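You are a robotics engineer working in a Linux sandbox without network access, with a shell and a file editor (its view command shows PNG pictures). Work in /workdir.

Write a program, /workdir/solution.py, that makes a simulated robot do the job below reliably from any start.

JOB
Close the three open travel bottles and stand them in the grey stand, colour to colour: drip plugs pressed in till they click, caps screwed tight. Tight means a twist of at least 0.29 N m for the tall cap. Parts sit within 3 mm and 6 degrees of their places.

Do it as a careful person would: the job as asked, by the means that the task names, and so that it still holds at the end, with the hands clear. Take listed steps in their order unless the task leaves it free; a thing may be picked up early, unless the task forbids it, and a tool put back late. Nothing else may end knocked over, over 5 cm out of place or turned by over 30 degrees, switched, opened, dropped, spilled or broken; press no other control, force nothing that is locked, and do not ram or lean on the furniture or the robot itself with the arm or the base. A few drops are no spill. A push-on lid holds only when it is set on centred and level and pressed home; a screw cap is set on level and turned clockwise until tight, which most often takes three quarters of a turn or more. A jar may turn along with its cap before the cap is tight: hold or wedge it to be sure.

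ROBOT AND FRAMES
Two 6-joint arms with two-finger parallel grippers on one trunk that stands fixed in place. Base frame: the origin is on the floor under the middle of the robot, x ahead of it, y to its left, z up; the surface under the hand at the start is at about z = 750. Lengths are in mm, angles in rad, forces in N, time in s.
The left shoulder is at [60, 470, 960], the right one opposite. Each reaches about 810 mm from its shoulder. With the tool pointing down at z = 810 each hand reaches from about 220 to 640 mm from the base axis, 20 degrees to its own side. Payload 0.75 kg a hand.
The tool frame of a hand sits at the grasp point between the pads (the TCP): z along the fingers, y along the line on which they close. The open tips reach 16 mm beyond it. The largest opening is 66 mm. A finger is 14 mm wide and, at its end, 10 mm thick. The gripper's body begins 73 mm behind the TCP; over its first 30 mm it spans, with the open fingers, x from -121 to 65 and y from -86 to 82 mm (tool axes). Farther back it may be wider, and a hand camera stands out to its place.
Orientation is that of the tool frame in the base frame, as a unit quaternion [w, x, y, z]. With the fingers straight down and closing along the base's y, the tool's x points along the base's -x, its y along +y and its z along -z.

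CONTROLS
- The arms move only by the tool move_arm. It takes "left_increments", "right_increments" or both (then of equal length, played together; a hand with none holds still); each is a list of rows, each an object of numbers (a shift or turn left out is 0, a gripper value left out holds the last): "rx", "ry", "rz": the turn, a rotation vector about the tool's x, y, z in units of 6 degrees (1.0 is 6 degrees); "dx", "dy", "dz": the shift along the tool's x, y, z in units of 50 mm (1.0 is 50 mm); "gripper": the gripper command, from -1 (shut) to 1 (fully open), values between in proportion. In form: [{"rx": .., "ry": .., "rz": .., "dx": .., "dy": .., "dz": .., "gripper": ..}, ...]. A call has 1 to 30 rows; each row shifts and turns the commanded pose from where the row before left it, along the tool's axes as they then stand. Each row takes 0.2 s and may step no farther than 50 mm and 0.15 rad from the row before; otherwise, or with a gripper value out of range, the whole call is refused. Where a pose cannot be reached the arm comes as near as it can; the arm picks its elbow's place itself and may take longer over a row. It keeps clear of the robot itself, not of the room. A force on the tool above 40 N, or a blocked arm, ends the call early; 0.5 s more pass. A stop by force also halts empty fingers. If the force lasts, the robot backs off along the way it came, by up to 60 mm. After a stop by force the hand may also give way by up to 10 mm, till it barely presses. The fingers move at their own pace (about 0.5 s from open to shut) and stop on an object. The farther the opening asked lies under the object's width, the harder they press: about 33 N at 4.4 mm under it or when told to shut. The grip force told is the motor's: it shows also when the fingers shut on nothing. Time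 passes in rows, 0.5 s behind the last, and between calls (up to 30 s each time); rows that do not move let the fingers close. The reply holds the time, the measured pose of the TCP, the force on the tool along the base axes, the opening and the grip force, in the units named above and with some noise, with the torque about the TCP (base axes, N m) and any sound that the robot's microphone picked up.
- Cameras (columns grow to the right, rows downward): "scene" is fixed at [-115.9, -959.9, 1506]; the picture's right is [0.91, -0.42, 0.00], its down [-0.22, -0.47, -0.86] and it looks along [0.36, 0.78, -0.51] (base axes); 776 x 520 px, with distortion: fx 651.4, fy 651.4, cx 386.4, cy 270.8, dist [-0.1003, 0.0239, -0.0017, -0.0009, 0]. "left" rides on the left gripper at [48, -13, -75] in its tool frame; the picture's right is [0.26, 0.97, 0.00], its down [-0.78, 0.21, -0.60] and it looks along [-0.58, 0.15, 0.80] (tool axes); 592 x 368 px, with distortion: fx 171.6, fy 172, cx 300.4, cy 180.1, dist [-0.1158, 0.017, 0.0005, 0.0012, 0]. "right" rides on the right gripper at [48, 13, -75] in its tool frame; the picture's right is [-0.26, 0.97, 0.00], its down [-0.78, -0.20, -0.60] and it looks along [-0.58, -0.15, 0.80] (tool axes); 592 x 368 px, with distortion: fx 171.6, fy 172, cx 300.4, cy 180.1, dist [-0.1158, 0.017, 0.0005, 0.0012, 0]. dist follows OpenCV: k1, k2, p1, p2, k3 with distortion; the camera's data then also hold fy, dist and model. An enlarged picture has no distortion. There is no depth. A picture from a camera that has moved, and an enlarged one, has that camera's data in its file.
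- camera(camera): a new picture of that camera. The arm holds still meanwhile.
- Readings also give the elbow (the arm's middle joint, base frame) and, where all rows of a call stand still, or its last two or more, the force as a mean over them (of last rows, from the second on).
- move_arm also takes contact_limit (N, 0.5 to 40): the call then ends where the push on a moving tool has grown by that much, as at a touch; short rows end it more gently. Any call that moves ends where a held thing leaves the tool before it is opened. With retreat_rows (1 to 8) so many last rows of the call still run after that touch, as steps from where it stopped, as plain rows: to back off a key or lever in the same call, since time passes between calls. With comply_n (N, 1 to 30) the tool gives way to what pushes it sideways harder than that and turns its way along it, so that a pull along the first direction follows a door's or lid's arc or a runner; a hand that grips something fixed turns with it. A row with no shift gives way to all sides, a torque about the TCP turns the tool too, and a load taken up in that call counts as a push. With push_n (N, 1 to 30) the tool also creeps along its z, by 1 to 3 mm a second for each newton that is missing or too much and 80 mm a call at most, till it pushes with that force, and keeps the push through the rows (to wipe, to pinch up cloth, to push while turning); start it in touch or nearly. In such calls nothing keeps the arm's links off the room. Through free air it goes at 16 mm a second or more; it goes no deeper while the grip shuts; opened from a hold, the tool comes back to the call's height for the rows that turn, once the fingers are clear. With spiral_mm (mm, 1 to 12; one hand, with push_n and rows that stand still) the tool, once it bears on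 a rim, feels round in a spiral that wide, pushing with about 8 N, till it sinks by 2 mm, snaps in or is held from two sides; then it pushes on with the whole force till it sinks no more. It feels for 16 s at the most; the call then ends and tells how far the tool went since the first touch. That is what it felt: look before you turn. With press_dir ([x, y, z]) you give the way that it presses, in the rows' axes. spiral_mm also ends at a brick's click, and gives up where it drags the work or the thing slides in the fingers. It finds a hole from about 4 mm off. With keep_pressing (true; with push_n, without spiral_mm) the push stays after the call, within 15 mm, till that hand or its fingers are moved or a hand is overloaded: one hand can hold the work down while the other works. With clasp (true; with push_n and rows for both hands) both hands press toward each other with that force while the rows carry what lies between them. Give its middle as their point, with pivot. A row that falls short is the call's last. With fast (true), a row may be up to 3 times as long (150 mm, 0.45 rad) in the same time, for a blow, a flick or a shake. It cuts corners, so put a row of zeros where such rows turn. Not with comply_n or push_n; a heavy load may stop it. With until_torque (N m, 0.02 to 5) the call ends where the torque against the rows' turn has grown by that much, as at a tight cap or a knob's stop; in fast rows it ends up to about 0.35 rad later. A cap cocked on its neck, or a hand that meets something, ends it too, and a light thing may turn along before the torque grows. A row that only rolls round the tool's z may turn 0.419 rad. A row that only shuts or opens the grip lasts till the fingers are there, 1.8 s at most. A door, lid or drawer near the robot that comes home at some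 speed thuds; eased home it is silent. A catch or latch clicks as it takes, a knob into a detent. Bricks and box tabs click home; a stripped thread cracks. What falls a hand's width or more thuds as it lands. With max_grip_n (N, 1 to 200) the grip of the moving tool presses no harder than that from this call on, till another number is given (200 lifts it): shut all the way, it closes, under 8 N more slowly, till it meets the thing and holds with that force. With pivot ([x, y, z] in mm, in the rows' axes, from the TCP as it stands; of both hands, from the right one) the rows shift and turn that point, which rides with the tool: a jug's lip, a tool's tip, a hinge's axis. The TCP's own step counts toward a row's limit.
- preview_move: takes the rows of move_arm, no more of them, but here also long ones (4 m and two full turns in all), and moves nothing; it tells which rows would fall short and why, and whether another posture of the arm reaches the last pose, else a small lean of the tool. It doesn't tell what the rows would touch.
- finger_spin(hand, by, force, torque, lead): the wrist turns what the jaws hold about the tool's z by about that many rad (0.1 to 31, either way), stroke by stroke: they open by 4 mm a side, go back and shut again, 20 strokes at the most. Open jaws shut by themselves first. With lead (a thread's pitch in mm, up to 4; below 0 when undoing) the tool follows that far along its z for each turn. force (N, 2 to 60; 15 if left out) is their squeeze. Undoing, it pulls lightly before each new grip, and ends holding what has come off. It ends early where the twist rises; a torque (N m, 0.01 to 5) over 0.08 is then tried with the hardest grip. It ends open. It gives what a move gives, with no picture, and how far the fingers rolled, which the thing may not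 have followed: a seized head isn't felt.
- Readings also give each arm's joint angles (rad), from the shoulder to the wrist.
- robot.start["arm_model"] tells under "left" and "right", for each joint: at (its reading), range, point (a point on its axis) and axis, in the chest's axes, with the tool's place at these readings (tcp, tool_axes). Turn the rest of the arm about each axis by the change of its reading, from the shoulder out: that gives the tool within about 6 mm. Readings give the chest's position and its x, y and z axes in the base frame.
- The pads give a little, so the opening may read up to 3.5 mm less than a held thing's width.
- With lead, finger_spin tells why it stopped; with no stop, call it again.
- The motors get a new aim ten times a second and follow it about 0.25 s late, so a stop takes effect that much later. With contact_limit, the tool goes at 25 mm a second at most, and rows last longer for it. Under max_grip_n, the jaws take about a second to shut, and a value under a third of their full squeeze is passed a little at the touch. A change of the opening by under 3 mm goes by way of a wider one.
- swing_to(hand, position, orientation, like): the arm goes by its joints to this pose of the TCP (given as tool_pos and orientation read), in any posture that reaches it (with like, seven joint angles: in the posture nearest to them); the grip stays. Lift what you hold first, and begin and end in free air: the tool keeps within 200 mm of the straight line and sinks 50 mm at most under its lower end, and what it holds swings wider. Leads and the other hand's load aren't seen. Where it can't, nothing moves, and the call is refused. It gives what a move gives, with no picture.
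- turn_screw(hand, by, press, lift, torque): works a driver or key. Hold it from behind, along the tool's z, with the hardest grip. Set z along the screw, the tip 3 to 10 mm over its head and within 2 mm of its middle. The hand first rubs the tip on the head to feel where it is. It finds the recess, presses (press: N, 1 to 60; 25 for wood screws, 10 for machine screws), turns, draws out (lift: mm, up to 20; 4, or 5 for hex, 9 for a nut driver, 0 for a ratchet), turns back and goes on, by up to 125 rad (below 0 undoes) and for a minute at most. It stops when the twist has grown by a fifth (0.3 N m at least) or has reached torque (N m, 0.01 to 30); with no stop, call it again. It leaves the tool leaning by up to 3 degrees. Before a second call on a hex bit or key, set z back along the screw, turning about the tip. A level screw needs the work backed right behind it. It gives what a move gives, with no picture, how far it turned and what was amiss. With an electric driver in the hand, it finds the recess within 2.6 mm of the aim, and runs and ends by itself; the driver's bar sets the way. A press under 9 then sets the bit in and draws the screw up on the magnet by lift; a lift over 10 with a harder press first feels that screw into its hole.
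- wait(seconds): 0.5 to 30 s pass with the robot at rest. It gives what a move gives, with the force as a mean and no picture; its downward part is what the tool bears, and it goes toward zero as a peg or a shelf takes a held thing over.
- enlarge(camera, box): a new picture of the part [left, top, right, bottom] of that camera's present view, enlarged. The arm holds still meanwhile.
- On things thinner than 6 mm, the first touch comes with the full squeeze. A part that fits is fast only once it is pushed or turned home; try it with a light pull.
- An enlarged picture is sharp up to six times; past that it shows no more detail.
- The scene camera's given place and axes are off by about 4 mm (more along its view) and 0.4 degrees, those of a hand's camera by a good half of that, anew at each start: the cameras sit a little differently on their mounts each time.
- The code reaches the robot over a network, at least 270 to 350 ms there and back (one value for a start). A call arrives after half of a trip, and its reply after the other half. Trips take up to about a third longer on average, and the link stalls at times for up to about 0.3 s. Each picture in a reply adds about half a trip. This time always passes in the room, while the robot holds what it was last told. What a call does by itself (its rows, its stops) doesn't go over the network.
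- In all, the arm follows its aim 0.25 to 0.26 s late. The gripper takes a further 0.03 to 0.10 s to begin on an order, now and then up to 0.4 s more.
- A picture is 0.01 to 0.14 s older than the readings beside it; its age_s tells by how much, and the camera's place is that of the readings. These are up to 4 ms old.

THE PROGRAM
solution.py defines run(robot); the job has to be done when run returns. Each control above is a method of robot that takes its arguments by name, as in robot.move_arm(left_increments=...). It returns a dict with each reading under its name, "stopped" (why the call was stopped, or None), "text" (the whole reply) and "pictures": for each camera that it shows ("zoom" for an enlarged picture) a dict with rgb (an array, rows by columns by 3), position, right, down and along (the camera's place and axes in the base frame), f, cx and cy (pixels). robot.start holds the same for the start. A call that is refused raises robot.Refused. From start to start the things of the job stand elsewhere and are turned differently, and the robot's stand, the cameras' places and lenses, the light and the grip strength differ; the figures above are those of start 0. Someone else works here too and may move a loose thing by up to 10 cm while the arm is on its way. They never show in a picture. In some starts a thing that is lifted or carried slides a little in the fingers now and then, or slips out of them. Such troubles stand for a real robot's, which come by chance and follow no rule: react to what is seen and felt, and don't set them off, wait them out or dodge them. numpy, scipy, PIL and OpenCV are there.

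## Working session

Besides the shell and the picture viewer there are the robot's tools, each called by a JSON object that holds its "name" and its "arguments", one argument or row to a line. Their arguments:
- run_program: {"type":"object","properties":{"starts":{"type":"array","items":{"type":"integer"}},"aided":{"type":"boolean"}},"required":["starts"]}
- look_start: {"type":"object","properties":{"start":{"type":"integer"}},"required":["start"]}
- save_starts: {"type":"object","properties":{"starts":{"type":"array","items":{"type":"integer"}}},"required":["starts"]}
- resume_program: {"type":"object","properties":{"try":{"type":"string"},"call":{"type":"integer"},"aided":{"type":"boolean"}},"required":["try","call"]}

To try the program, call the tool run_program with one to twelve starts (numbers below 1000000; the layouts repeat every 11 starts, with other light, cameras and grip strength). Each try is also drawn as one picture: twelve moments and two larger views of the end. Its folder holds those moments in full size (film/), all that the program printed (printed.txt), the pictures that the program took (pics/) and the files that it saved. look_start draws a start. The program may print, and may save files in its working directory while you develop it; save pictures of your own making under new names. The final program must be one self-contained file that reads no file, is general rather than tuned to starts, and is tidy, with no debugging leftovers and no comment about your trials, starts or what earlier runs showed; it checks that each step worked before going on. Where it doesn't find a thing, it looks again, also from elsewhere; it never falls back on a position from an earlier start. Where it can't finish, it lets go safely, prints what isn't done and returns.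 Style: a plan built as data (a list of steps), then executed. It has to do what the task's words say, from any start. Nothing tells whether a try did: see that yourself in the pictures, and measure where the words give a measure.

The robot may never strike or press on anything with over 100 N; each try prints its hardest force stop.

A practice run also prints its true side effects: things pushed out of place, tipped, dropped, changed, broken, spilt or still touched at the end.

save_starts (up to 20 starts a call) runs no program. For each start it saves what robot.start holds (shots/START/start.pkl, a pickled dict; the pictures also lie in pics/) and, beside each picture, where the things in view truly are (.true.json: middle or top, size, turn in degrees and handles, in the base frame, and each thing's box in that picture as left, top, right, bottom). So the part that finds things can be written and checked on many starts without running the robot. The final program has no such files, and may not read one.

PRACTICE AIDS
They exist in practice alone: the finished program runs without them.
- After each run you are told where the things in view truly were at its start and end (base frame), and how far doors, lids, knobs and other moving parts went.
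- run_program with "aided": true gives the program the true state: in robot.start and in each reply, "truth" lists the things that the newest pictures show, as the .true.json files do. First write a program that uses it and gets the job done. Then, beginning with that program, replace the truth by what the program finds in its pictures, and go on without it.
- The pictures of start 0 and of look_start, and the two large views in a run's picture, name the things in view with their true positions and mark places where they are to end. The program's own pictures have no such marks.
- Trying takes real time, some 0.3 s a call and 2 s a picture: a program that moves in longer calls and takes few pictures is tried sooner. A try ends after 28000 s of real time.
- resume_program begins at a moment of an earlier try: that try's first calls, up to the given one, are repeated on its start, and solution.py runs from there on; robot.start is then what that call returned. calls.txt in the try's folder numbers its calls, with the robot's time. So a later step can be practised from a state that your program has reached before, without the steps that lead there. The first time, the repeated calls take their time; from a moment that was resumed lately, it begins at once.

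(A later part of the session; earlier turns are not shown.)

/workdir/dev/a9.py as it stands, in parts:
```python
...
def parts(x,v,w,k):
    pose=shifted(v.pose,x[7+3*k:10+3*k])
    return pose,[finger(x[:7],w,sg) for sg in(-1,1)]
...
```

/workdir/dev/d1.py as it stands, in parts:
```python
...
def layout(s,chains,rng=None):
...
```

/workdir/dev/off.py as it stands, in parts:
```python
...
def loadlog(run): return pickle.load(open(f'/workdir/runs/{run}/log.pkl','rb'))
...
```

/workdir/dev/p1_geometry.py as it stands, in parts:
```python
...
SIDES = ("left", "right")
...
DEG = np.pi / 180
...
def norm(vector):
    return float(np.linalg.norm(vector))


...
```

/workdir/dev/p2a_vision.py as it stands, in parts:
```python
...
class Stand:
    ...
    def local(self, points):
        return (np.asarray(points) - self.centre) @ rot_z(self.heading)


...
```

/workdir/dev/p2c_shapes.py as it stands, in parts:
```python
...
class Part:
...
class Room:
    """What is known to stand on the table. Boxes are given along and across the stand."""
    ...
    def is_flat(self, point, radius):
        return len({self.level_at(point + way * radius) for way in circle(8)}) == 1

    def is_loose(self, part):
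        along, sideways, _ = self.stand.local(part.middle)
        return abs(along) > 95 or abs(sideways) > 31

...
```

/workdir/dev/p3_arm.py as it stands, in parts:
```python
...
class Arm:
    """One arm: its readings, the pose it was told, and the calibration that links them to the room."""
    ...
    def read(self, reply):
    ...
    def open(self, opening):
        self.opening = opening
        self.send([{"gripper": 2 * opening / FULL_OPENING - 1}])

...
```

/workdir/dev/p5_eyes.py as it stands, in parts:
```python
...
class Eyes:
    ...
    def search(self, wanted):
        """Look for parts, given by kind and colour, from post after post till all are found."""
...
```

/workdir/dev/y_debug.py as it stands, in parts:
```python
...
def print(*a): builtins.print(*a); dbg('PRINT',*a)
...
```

```bash
cd /workdir/dev; cat > k1.py <<'E'
from off import *
for run,calls in (('017_start26',range(432,440)),('017_start50',range(323,348))):
    print(run)
    for e in loadlog(run):
        if e['tag']=='follow' and e['call'] in calls: print(e['call'],e['side'],e['n'],e['err'][:3],e['err'][3:]/DEG)
E
python3 k1.py; grep -n "dfoot \[ 7.9\|dfoot \[-0.1 -0.3  6.4\|dfoot \[ 2.4 -0.1  5.3" /workdir/runs/*/debug.txt | cut -c1-150; cat d1.py
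```

```text
017_start26
432 right 7 [-0.26  1.45 -0.01] [-0.27  0.12  0.03]
434 right 2 [ 0.12 -0.22  0.16] [0.03 0.04 0.34]
435 right 2 [ 0.91 -0.14  0.15] [-0.19 -0.13  0.32]
437 right 5 [0.12 0.16 0.54] [ 0.04 -0.26 -0.25]
017_start50
323 left 7 [-0.08 -0.07  0.28] [-0.39 -0.05 -0.12]
325 left 2 [ 0.16 -0.39 -0.04] [-0.17  0.01 -0.  ]
326 left 2 [-0.21 -0.41 -0.73] [-0.18  0.    0.01]
328 left 5 [-0.01 -0.12 -1.05] [ 0.18  0.47 -0.18]
329 left 5 [ 1.13 -0.59  0.53] [-0.3   0.14  0.16]
332 left 5 [ 0.32  1.07 -2.13] [ 0.03 -0.08  0.24]
333 left 3 [ 1.05 -0.01  7.83] [ 0.02 -0.33  0.16]
334 left 2 [ 1.93 -1.27 11.46] [-0.38 -0.72  0.14]
335 left 2 [ 3.8  -3.05 14.23] [-1.23 -1.22  0.2 ]
336 left 2 [ 4.77 -4.05 17.41] [-1.43 -1.6   0.15]
337 left 2 [ 2.33 -1.12 -3.84] [ 0.03 -0.2   0.03]
338 left 3 [ 2.34 -1.1   6.88] [-0.28 -0.64  0.06]
339 left 2 [ 3.09 -2.   10.63] [-0.68 -1.03  0.04]
340 left 2 [ 4.42 -3.17 13.49] [-1.26 -1.46  0.15]
341 left 2 [ 5.73 -4.45 16.39] [-1.57 -1.93  0.11]
342 left 2 [ 0.71 -2.12  1.08] [-0.45 -0.02  0.33]
343 left 3 [ 0.56 -2.15  6.12] [-0.44 -0.7   0.06]
344 left 2 [ 1.76 -2.73  9.41] [-0.95 -0.81  0.1 ]
345 left 2 [ 3.02 -4.31 12.06] [-1.18 -1.51 -0.13]
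346 left 2 [ 4.26 -5.3  14.83] [-1.74 -1.67 -0.19]
/workdir/runs/014_start17/debug.txt:217:[289 456]   load 0.58/7 dfoot [ 2.4 -0.1  5.3] dtilt 3.0 w 33.0 the blue bottle at [616.8  81.6 838.1] tilt 0.
/workdir/runs/015_start25/debug.txt:275:[349 640]   load 0.92/5 dfoot [ 7.9  0.1 14.2] dtilt 1.0 w 33.5 the pink bottle at [396.1 -58.6 833.5] tilt 0.
/workdir/runs/015_start31/debug.txt:480:[603 957]   load 1.00/1 dfoot [-0.1 -0.3  6.4] dtilt 1.2 w 33.1 the green bottle at [391.2 -14.  843.2] tilt 1
exec(open('off.py').read())
class Fake: pass
def layout(s,chains,rng=None):
    seen=[]
    for f in glob.glob(f'../shots/{s}/pics/*.true.json')+glob.glob(f'../shots/{s+11}/pics/*.true.json'):
        d=json.load(open(f)); d=d if isinstance(d,list) else d.get('things',d)
        for t in d:
            if not any(u['name']==t['name'] and norm(np.subtract(u['centre'],t['centre']))<5 for u in seen): seen.append(t)
    st=[t for t in seen if t['name']=='bottle stand'][0]
    room=Room(Stand(np.array(st['centre'][:2]+[STAND_Z],float),np.pi/2),chains); room.surveyed=True
    for kind,name in (('bottle','banded'),('plug','drip plug'),('cap','tall cap')):
        ts=sorted([t for t in seen if name in t['name']],key=lambda t:t['name']+str(t['centre']))
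        cols=list(COLOURS) if rng is None else list(rng.permutation(COLOURS))
        for t,c in zip(ts,cols):
            if kind=='bottle': c=t['name'].split('-')[0]
            az=(t['yaw']-90)*DEG if rng is None else rng.uniform(0,7)
            ctr=np.array(t['centre'],float); p=resting(kind,str(c),ctr,room.level_at(ctr),t['tilt']*DEG,az)
            p=p.shifted((ctr-(p.points().min(0)+p.points().max(0))/2)*[1,1,t['tilt'] not in(0,90,117)])
            room.note(p)
    return room
r=Fake(); r.start=pickle.load(open('../shots/0/start.pkl','rb'))
def desc(m):
    a,b=m.first,m.second
    return f"{a.arm.side[0]} g{a.grip.slant/DEG:.0f}{'f' if a.grip.pose[1,1]<0 else ''} lean{np.arccos(-a.tool[2,2])/DEG:.0f} c{a.cost:.1f}+{b.cost:.1f}"
def sim(s,rng=None):
    arms={k:Arm(r,k) for k in SIDES}; room=layout(s,[a.true for a in arms.values()],rng)
    if rng is not None:
        sh=frame(rot_z(rng.uniform(-3,3)*DEG),np.r_[rng.uniform(-25,25,2),0])
        for a in arms.values(): a.true.base=sh@a.true.base
    for a in arms.values(): a.joints=a.rest.copy()
    M=Mover(arms,room); P=Planner(M); out=[]
    def do(m):
        a=m.first.arm; M.other(a).joints=M.other(a).rest
        q=a.solve(backed_off(m.first.tool,m.first.part))
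        if M.route(a,a.joints,q,max(a.width,m.first.grip.opening)) is None: out.append('NOROUTE')
        a.width=m.first.grip.opening; room.note(m.second.part.righted()); a.joints=a.solve(backed_off(m.second.tool,m.second.part))
    def mk(plan,depth=0):
        for _ in range(4):
            m=plan()
            if not m.blockers: return m
            if depth>1: break
            key,kc=m.blockers[0].key,np.r_[m.first.points,m.second.points]
            sh=mk(lambda:P.aside(room.parts[key],kc),depth+1); out.append(f'ASIDE {key} {desc(sh)}'); do(sh)
        raise Setback('stay')
    holder=max(arms.values(),key=lambda a:a.distance_to(room.stand.centre))
    for c in sorted(COLOURS,key=lambda c:-holder.distance_to(room.stand.hole(c))):
        d=holder.distance_to(room.stand.hole(c)); out.append(f'd{d:.0f}')
        if d>FARTHEST_HOLD and c!='pink': room.borrowed[c]='pink'
        try:
            for kind in PROFILES:
                for _ in range(6):
                    t0=time.process_time(); m=mk(lambda:P.toward_seat(room.parts[kind,c])); do(m)
                    out.append(f"{kind[0]}{'*' if m.first.part.tilt>1 else ''}: {desc(m)}"+(f' STOP t{m.second.part.tilt/DEG:.0f}' if room.is_loose(m.second.part) else '')+f' {time.process_time()-t0:.0f}s')
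                    if not room.is_loose(m.second.part): break
            t0=time.process_time(); m=mk(lambda:P.screwing(room.parts['bottle',c],room.parts['cap',c])); h,w=m.first.arm,m.second.arm
            w.joints=w.rest; ok=M.route(h,h.joints,h.solve(m.first.above),50) is not None; h.joints=h.solve(m.first.tool); h.width=34
            ok2=M.route(w,w.joints,w.solve(m.second.above),50) is not None
            out.append(f"SCREW {desc(m)} hd{bearing(m.first.tool[:3,2])/DEG:.0f} q5 {h.joints[4]:.2f} w{m.second.grip.slant/DEG:.0f} sw{m.sweep/DEG:.0f} {'' if ok and ok2 else 'NOROUTE'}"); h.joints=h.rest; w.joints=w.rest
            if room.borrowed:
                room.borrowed.clear(); room.parts.pop(('plug',c)); room.parts.pop(('cap',c))
                m=mk(lambda:P.toward_seat(room.parts['bottle',c])); do(m); out.append('HOME '+desc(m)+(' STOP' if room.is_loose(m.second.part) else ''))
                for k in('plug','cap'): room.note(room.seat(k,c))
        except Setback as e: out.append(f'FAIL {e}')
        print(s,c,' | '.join(out),flush=True); out.clear()
if __name__=='__main__':
    for s in eval(sys.argv[1]): sim(s,None if len(sys.argv)<3 else np.random.default_rng(int(sys.argv[2])+s))
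```

```bash
cd /workdir/dev; cat > k2.py <<'E'
exec(open('d1.py').read().split("def desc")[0])
for s in range(11):
    arms={k:Arm(r,k) for k in SIDES}; room=layout(s,[a.true for a in arms.values()])
    print(s,' | '.join(f"{p.kind[0]} t{p.tilt/DEG:.0f} {room.stand.local(p.middle)[:2].round()} flat{int(room.is_flat(p.middle,18))}" for p in room.parts.values() if p.tilt>0.03))
E
python3 k2.py; cd /workdir/runs; grep -h "found the" 01[457]*/debug.txt | python3 -c "
import sys,re
import numpy as np
for l in sys.stdin:
    m=re.search(r'found the (\w+) (\w+) at \[(.*?)\] tilt ([\d.]+) az (-?\d+) \| err \[(.*?)\] tilt (\d+) yaw (-?\d+)',l)
    if m:
        t,tt=float(m.group(4)),float(m.group(7)); e=np.array(m.group(6).split(),float)
        if abs(t-tt)>6 or np.linalg.norm(e)>6: print(l.strip()[:150])
"; grep -c "found the" 01[457]*/debug.txt | awk -F: '{s+=$2} END{print s}'
```

```text
0 p t6 [-176.  -56.] flat1 | c t90 [-254.   30.] flat1
1 p t117 [-247.  -47.] flat1
2 c t15 [-25. 103.] flat0
3 p t117 [-67. 122.] flat1 | p t117 [-245.   66.] flat1 | c t17 [ 44. 101.] flat0
4 c t90 [  2. 123.] flat1 | c t90 [125. 122.] flat1
5 c t89 [ -49. -196.] flat1
6 p t25 [-149. -169.] flat0
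7 p t117 [ 77. 117.] flat1 | p t25 [ 153. -172.] flat0
8 
9 p t117 [-247.   54.] flat1
10 p t117 [-251.  -14.] flat1 | p t117 [-244.  -99.] flat1
[115 196]    found the pink plug at [560.1  -8.8 759.4] tilt 24.7 az -0 | err [ 4.9 -0.8 -4.6] tilt 25 yaw -61
[115 196]    found the green plug at [542.8 124.7 761.6] tilt 1.2 az 137 | err [ 5.1  0.7 -5.4] tilt 0 yaw 137
[115 196]    found the green cap at [ 531.  -150.8  766.4] tilt 0.0 az 0 | err [ 5.4 -2.9  0.4] tilt 0 yaw -18
[103 155]    found the green cap at [ 306.4 -181.2  770. ] tilt 7.8 az -178 | err [ 3.1  0.7 -2. ] tilt 0 yaw -105
[100 150]    found the pink plug at [569.1  -2.4 759.7] tilt 24.7 az -1 | err [ 5.   0.2 -4.3] tilt 25 yaw -61
[100 150]    found the green plug at [550.6 130.9 762.5] tilt 6.0 az -163 | err [ 4.7  1.6 -4.5] tilt 0 yaw 137
[178 287]    found the green plug at [527.4 150.1 767.5] tilt 0.0 az 0 | err [5.2 6.4 0.5] tilt 0 yaw 104
[114 198]    found the green plug at [595.    3.5 759.3] tilt 124.8 az 1 | err [-0.3 -1.9 -1.7] tilt 0 yaw -81
[109 191]    found the green cap at [ 473.  -270.9  766.5] tilt 179.6 az -81 | err [-0.2 -1.8  0.5] tilt 0 yaw 164
[150 324]    found the blue cap at [357.4 114.5 768.6] tilt 10.0 az -136 | err [2.9 1.6 2.6] tilt 0 yaw -76
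[150 324]    found the green cap at [318.4   9.1 768. ] tilt 72.1 az -172 | err [-0.3 -2.8  4. ] tilt 90 yaw 82
[126 221]    found the green cap at [293.7 -90.  769. ] tilt 14.7 az -179 | err [-164.1   29.3   -3. ] tilt 0 yaw -99
[100 151]    found the pink plug at [573.6  -2.9 759.9] tilt 25.1 az -2 | err [ 5.8  0.1 -4.1] tilt 25 yaw -61
[100 151]    found the green plug at [555.9 130.9 761.7] tilt 3.3 az -167 | err [ 5.8  1.9 -5.3] tilt 0 yaw 137
[1128 1458]    found the green cap at [ 543.9 -144.4  766.4] tilt 0.0 az 0 | err [ 6.3 -1.   0.4] tilt 0 yaw -18
[121 204]    found the green cap at [ 324.3 -181.1  768.7] tilt 8.1 az -177 | err [ 2.8  0.  -3.3] tilt 0 yaw -105
338
```

```bash
cd /workdir/runs; grep -v " go \|swing" 017_start26/debug.txt | sed -n 1,140p | grep -n "cap\|PRINT" | cut -c1-190 | head -70
```

```text
6:[65 152] STEP find the bottles, plugs and caps
9:[77 166]   rec [353.5 110.9 765. ] 0.57 n=2 the blue cap at [357.4 114.5 765. ] tilt 10.0 az -136 | err [ 2.9  1.6 -1. ] tilt 0 yaw -76
16:[95 166]   rec [323.6  11.9 765. ] 0.52 n=2 the green cap at [321.   11.4 760.9] tilt 87.7 az -8 | err [ 2.4 -0.5 -3.1] tilt 90 yaw 82
20:[112 206]   rec [ 317.8 -111.1  765. ] 0.87 n=3 the pink cap at [ 318.  -110.3  763.1] tilt 90.0 az 10 | err [ 0.2  0.8 -0.9] tilt 90 yaw -80
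21:[114 206]   rec [317.6  11.9 765. ] 0.84 n=2 the green cap at [317.7  13.7 763.9] tilt 109.4 az 16 | err [-1.   1.8 -0.1] tilt 90 yaw 82
23:[125 233]   fit l 0.44 NONE the green cap at [317.7  13.7 768.6] tilt 109.4 az 16 | err [-1.   1.8  4.6] tilt 90 yaw 82
24:[128 245]   fit r 0.49 NONE the green cap at [317.7  13.7 768.6] tilt 109.4 az 16 | err [-1.   1.8  4.6] tilt 90 yaw 82
25:[131 256]   fit l 0.45 NONE the green cap at [317.7  13.7 768.6] tilt 109.4 az 16 | err [-1.   1.8  4.6] tilt 90 yaw 82
26:[135 269]   fit r 0.56 d [-1.2 -3.5  0.5] the green cap at [316.5  10.2 769. ] tilt 105.4 az -1 | err [-2.2 -1.6  5. ] tilt 90 yaw 82
27:[139 282]   fit l 0.48 NONE the green cap at [317.7  13.7 768.6] tilt 109.4 az 16 | err [-1.   1.8  4.6] tilt 90 yaw 82
28:[142 293]   fit r 0.51 d [-0.3 -3.6 -0.1] the green cap at [317.4  10.1 768.5] tilt 106.1 az 1 | err [-1.3 -1.8  4.5] tilt 90 yaw 82
29:[145 304]   fit l 0.30 NONE the green cap at [317.7  13.7 768.6] tilt 109.4 az 16 | err [-1.   1.8  4.6] tilt 90 yaw 82
30:[147 312]   fit l 0.58 d [ 0.2 -5.2 -0.4] the green cap at [317.8   8.6 768.1] tilt 107.6 az 8 | err [-0.8 -3.3  4.1] tilt 90 yaw 82
31:[150 324]   fit r 0.64 d [ 0.7 -4.6 -0.6] the green cap at [318.4   9.1 768. ] tilt 107.9 az 8 | err [-0.3 -2.8  4. ] tilt 90 yaw 82
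38:[150 324]    found the blue cap at [357.4 114.5 768.6] tilt 10.0 az -136 | err [2.9 1.6 2.6] tilt 0 yaw -76
39:[150 324]    found the pink cap at [ 318.  -110.3  764.4] tilt 90.0 az -170 | err [0.2 0.8 0.4] tilt 90 yaw -80
40:[150 324]    found the green cap at [318.4   9.1 768. ] tilt 72.1 az -172 | err [-0.3 -2.8  4. ] tilt 90 yaw 82
55:[189 393] PRINT Setback while trying to press the green drip plug in till it clicks: the green plug is not where it was
71:[232 464] STEP set the green cap on its bottle
72:[235 464] PLAN toward_seat the green cap right g45f lean 27 hd 8 c 0.2+0.3 to [ 441.  -113.4  843. ] g45 sweep 0 []
73:[240 476]   fit r 0.62 d [-2.8  1.8  0.8] the green cap at [315.6  10.9 768.8] tilt 77.1 az 176 | err [-2.2 -0.   4.8] tilt 90 yaw 82
74:[240 476] PRINT Setback while trying to set the green cap on its bottle: the green cap has its opening at the other end
75:[246 486] PLAN toward_seat the green cap right g75f lean 32 hd 147 c 0.6+0.4 to [ 441.  -113.4  843. ] g75 sweep 0 []
76:[248 496]   fit r 0.63 d [ 3.7  1.2 -2.4] the green cap at [319.3  12.1 765. ] tilt 99.2 az -5 | err [1.5 1.1 1. ] tilt 90 yaw 82
77:[248 496] PRINT Setback while trying to set the green cap on its bottle: the green cap has its opening at the other end
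78:[254 506] PLAN toward_seat the green cap left g45f lean 36 hd -5 c 0.4+0.6 to [ 441.  -113.4  843. ] g45 sweep 0 []
79:[257 516]   fit l 0.79 d [-3.3 -2.2 -0.8] the green cap at [316.1   9.9 766.1] tilt 85.4 az 172 | err [-1.7 -1.1  2.1] tilt 90 yaw 82
80:[260 521]   fit l 0.73 d [-0.5 -0.  -0.4] the green cap at [315.5   9.8 765.8] tilt 86.6 az 172 | err [-2.3 -1.1  1.8] tilt 90 yaw 82
82:[269 543]   load 0.86/1 dfoot [-1.7  0.3  1.1] dtilt 1.4 w 27.3 the green cap at [ 467.  -127.2  899. ] tilt 1.5 az -55 | err [ 0.4  0.1 -0. ] tilt 2 yaw 154
87:[292 576]   load 0.83/1 dfoot [-0.   0.   0.2] dtilt 0.1 w 27.3 the green cap at [ 467.  -128.8  900.3] tilt 1.4 az -31 | err [0.4 0.5 0.3] tilt 2 yaw 153
92:[317 610]   fit l 0.83 d [ 0.2 -0.1 -0.3] the green cap at [ 439.8 -114.3  859.9] tilt 0.6 az 147 | err [ 0.2 -0.1 -0.1] tilt 0 yaw 152
93:[317 610] STEP screw the green cap tight
101:[346 665]   fit r 0.95 d [2.6 1.3 1. ] the green cap at [ 442.4 -113.   861. ] tilt 0.4 az -19 | err [1.8 1.2 1. ] tilt 0 yaw 152
102:[348 667]   fit r 0.96 d [-0.2 -0.2 -0.3] the green cap at [ 442.2 -113.2  860.6] tilt 0.4 az -26 | err [1.6 1.  0.6] tilt 0 yaw 152
112:[421 777]   fit r 0.98 d [-0.9 -1.2 -1.5] the green cap at [ 441.3 -114.4  857.1] tilt 0.5 az -42 | err [0.7 1.8 1.1] tilt 0 yaw 74
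118:[437 807] PRINT Setback while trying to move the green bottle to its own hole: the green bottle has slipped out of the fingers
125:[519 884] PRINT Setback while trying to move the green bottle to its own hole: the green bottle is not in sight
131:[600 974] PRINT Setback while trying to move the green bottle to its own hole: the green bottle is not in sight
137:[681 1061] PRINT Setback while trying to move the green bottle to its own hole: the green bottle is not in sight
```

```bash
cd /workdir/runs; grep -H "found the green plug at \[595.    3.5\|found the green cap at \[ 473.  -270.9\|found the green cap at \[293.7 -90.\|found the green cap at \[ 324.3 -181.1" */debug.txt | cut -c1-120; cd ../dev; cat > k3.py <<'E'
from off import *
import os
E=[]
for run in sorted(os.listdir('/workdir/runs')):
    if run[:3] in('015','017'):
        for e in loadlog(run):
            if e['tag']=='rec': e['run']=run; E.append(e)
pickle.dump(E,open('recs.pkl','wb'))
print(len(E))
import collections
for e in E:
    p=Part(e['kind'],e['colour'],e['pose']); t=e['truth']
    if t is None: continue
    err=e['mid']-t['centre']; dt=min(abs(p.tilt/DEG-t['tilt']),abs(180-p.tilt/DEG-t['tilt']) if p.kind=='cap' else 999)
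    if e['score']>0.55 and (norm(err)>6.5 or dt>7): print(e['run'],e['sights'][0]['view']['call'],p,f"{e['score']:.2f} n{len(e['sights'])} tilt {p.tilt/DEG:.0f} true {t['tilt']}",err,e['kinds'])
print(np.percentile([e['score'] for e in E if e['truth'] and norm(e['mid']-e['truth']['centre'])<6.5],[0,5,10,25,50]))
E
python3 k3.py
```

```text
015_start31/debug.txt:[114 198]    found the green plug at [595.    3.5 759.3] tilt 124.8 az 1 | err [-0.3 -1.9 -1.7] ti
015_start42/debug.txt:[109 191]    found the green cap at [ 473.  -270.9  766.5] tilt 179.6 az -81 | err [-0.2 -1.8  0.5
017_start46/debug.txt:[126 221]    found the green cap at [293.7 -90.  769. ] tilt 14.7 az -179 | err [-164.1   29.3   -
017_start46/debug.txt:[179 298]    found the green cap at [293.7 -90.  769.3] tilt 14.5 az -179 | err [-0.5 -0.6 -0.7] t
017_start52/debug.txt:[121 204]    found the green cap at [ 324.3 -181.1  768.7] tilt 8.1 az -177 | err [ 2.8  0.  -3.3]
436
015_start26 75 the blue cap 0.55 n2 tilt 7 true 0 [ 2.71  1.62 -1.46] ['plug', 'cap']
015_start28 86 the pink plug 0.96 n3 tilt 25 true 25 [ 5.02  0.22 -4.28] ['plug', 'cap']
015_start28 95 the green cap 0.94 n3 tilt 0 true 0 [ 5.13 -1.62 -3.82] ['cap', 'plug']
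015_start28 98 the green plug 0.82 n3 tilt 6 true 0 [ 4.71  1.62 -4.51] ['cap', 'plug']
015_start28 176 the green plug 0.72 n3 tilt 7 true 0 [ 5.16  6.4  -4.24] ['plug']
015_start31 112 the green plug 0.62 n3 tilt 125 true 0 [-0.3  -1.86 -1.62] ['plug']
015_start43 100 the green plug 0.88 n3 tilt 121 true 117 [ 3.45 -3.21 -6.21] ['plug', 'cap']
017_start26 76 the blue cap 0.57 n2 tilt 10 true 0 [ 2.86  1.56 -0.99] ['plug', 'cap']
017_start26 113 the green cap 0.84 n2 tilt 109 true 90 [-0.97  1.84 -0.09] ['cap']
017_start50 86 the pink plug 0.87 n3 tilt 25 true 25 [ 5.8   0.11 -4.12] ['cap', 'plug']
017_start50 95 the green cap 0.84 n3 tilt 1 true 0 [ 5.48 -1.57 -3.23] ['plug', 'cap']
017_start50 98 the green plug 0.75 n3 tilt 3 true 0 [ 5.85  1.89 -5.33] ['plug', 'cap']
017_start50 1126 the green cap 0.93 n3 tilt 1 true 0 [ 6.3  -0.98 -2.63] ['cap']
017_start52 106 the green cap 0.57 n2 tilt 8 true 0 [ 2.79  0.01 -3.26] ['cap', 'plug']
[0.47 0.65 0.74 0.86 0.93]
```

```bash
cd /workdir/dev; mkdir -p old/v17; cp p[0-9]*.py y_debug.py old/v17/; cat j2.py; cat > k4.py <<'E'
from off import *
import os
E=[]
for run in sorted(os.listdir('/workdir/runs')):
    if run[:3] in('014','015','017'):
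        L=loadlog(run); st=None
        for e in L:
            if e['tag']=='overview': st=e['stand']
            if e['tag'] in('fit','load'): e['run']=run; e['stand']=st; E.append(e)
pickle.dump(E,open('fits.pkl','wb')); print(len(E))
for e in E:
    if e['tag']!='fit' or e['truth'] is None: continue
    p=Part(*(e['seen'] or e['prior'])); room=Room(Stand(*e['stand']),None)
    if room.is_loose(p) and e['share']<0.75:
        print(e['run'],e['sight']['view']['call'],p,f"{e['share']:.2f} seen {e['seen'] is not None} prior tilt {Part(*e['prior']).tilt/DEG:.0f} tilt {p.tilt/DEG:.0f} true {e['truth']['tilt']}",(e['mid']-e['truth']['centre']).round(1),e['width'])
E
python3 k4.py
```

```text
from off import *
import collections
# verdicts of the new classifier on all logged cap views, by scale
n=collections.Counter(); bad=[]
for run in sorted(glob.glob('/workdir/runs/01[345]_*')):
    for e in loadlog(run.split('/')[-1]):
        if e['tag']=='rec' and e['kind']=='cap' and e['score']>0.6 and e['truth'] and norm(e['mid']-e['truth']['centre'])<8:
            ss=unpacks(e['sights']); p=fit_part(Part('cap',e['colour'],e['pose']),ss,[6,6,3,.25,.25,.35],(1.2,1))
            vs=[is_right_way_round(s,p) for s in ss]
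            print(run[-11:],e['colour'],'tilt %.0f true %.0f az %.0f yaw %.0f'%(p.tilt/DEG,e['truth']['tilt'],bearing(p.axis)/DEG,e['truth']['yaw']),vs,[round(s.view.scale(p.middle),1) for s in ss]) if p.tilt>0.7 or False in vs else None
2592
014_start17 126 the blue bottle 0.69 seen True prior tilt 0 tilt 0 true 0 [-2.6 -4.3 -0.3] 52.1
014_start17 538 the blue cap 0.72 seen True prior tilt 0 tilt 0 true 0 [0.9 3.9 0.1] 45.7
014_start19 177 the green cap 0.70 seen True prior tilt 8 tilt 5 true 0 [ 2.4  0.  -1.5] 45.5
014_start20 188 the blue cap 0.71 seen True prior tilt 0 tilt 1 true 0 [ 0.2  0.3 -0.3] 45.4
014_start21 296 the blue plug 0.41 seen False prior tilt 117 tilt 117 true 118 [-12.3  -6.6  -0.8] 28.2
015_start29 192 the green cap 0.00 seen False prior tilt 0 tilt 0 true 0 [-30.6  63.1   0.4] 46.1
015_start31 224 the blue cap 0.75 seen True prior tilt 0 tilt 1 true 0 [ 0.   0.4 -0.5] 45.8
015_start32 776 the green cap 0.72 seen True prior tilt 0 tilt 0 true 0 [-1.4 -2.7 -0.2] 45.5
015_start42 723 the green cap 0.71 seen True prior tilt 90 tilt 90 true 89 [-2.3 -1.1 -0.7] 46.2
015_start42 1458 the green cap 0.71 seen True prior tilt 87 tilt 87 true 90 [-2.9 -1.6  0.5] 46.1
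015_start42 1675 the green cap 0.72 seen True prior tilt 86 tilt 87 true 90 [-3.5 -0.6  0.3] 46.1
015_start42 1677 the green cap 0.64 seen True prior tilt 87 tilt 88 true 90 [-2.7 -0.7 -0.1] 46.1
017_start26 125 the green cap 0.44 seen False prior tilt 109 tilt 109 true 90 [-1.   1.8  4.6] 65.9
017_start26 128 the green cap 0.49 seen False prior tilt 109 tilt 109 true 90 [-1.   1.8  4.6] 66.0
017_start26 131 the green cap 0.45 seen False prior tilt 109 tilt 109 true 90 [-1.   1.8  4.6] 65.9
017_start26 135 the green cap 0.56 seen True prior tilt 109 tilt 105 true 90 [-2.2 -1.6  5. ] 66.0
017_start26 139 the green cap 0.48 seen False prior tilt 109 tilt 109 true 90 [-1.   1.8  4.6] 65.9
017_start26 142 the green cap 0.51 seen True prior tilt 109 tilt 106 true 90 [-1.3 -1.8  4.5] 66.0
017_start26 145 the green cap 0.30 seen False prior tilt 109 tilt 109 true 90 [-1.   1.8  4.6] 65.9
017_start26 147 the green cap 0.58 seen True prior tilt 109 tilt 108 true 90 [-0.8 -3.3  4.1] 65.9
017_start26 150 the green cap 0.64 seen True prior tilt 109 tilt 108 true 90 [-0.3 -2.8  4. ] 66.0
017_start26 189 the green plug 0.00 seen False prior tilt 0 tilt 0 true 0 [40.7 38.1  0.5] 27.8
017_start26 240 the green cap 0.62 seen True prior tilt 72 tilt 77 true 90 [-2.2 -0.   4.8] 45.4
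017_start26 248 the green cap 0.63 seen True prior tilt 103 tilt 99 true 90 [1.5 1.1 1. ] 45.4
017_start26 260 the green cap 0.73 seen True prior tilt 85 tilt 87 true 90 [-2.3 -1.1  1.8] 45.7
017_start26 1495 the blue cap 0.72 seen True prior tilt 10 tilt 6 true 0 [ 0.6 -0.2  1.7] 45.5
017_start26 1497 the blue cap 0.70 seen True prior tilt 6 tilt 5 true 0 [0.8 0.1 1.1] 45.5
017_start42 209 the blue cap 0.68 seen True prior tilt 0 tilt 1 true 0 [ 0.1  0.5 -0.5] 45.2
017_start44 662 the blue plug 0.06 seen False prior tilt 0 tilt 0 true 0 [-79.7  -1.8   0.5] 28.0
017_start52 190 the green cap 0.62 seen True prior tilt 8 tilt 5 true 0 [ 2.6  1.2 -2.5] 45.7
017_start52 192 the green cap 0.71 seen True prior tilt 5 tilt 4 true 0 [ 1.4  1.1 -1.3] 45.7
```

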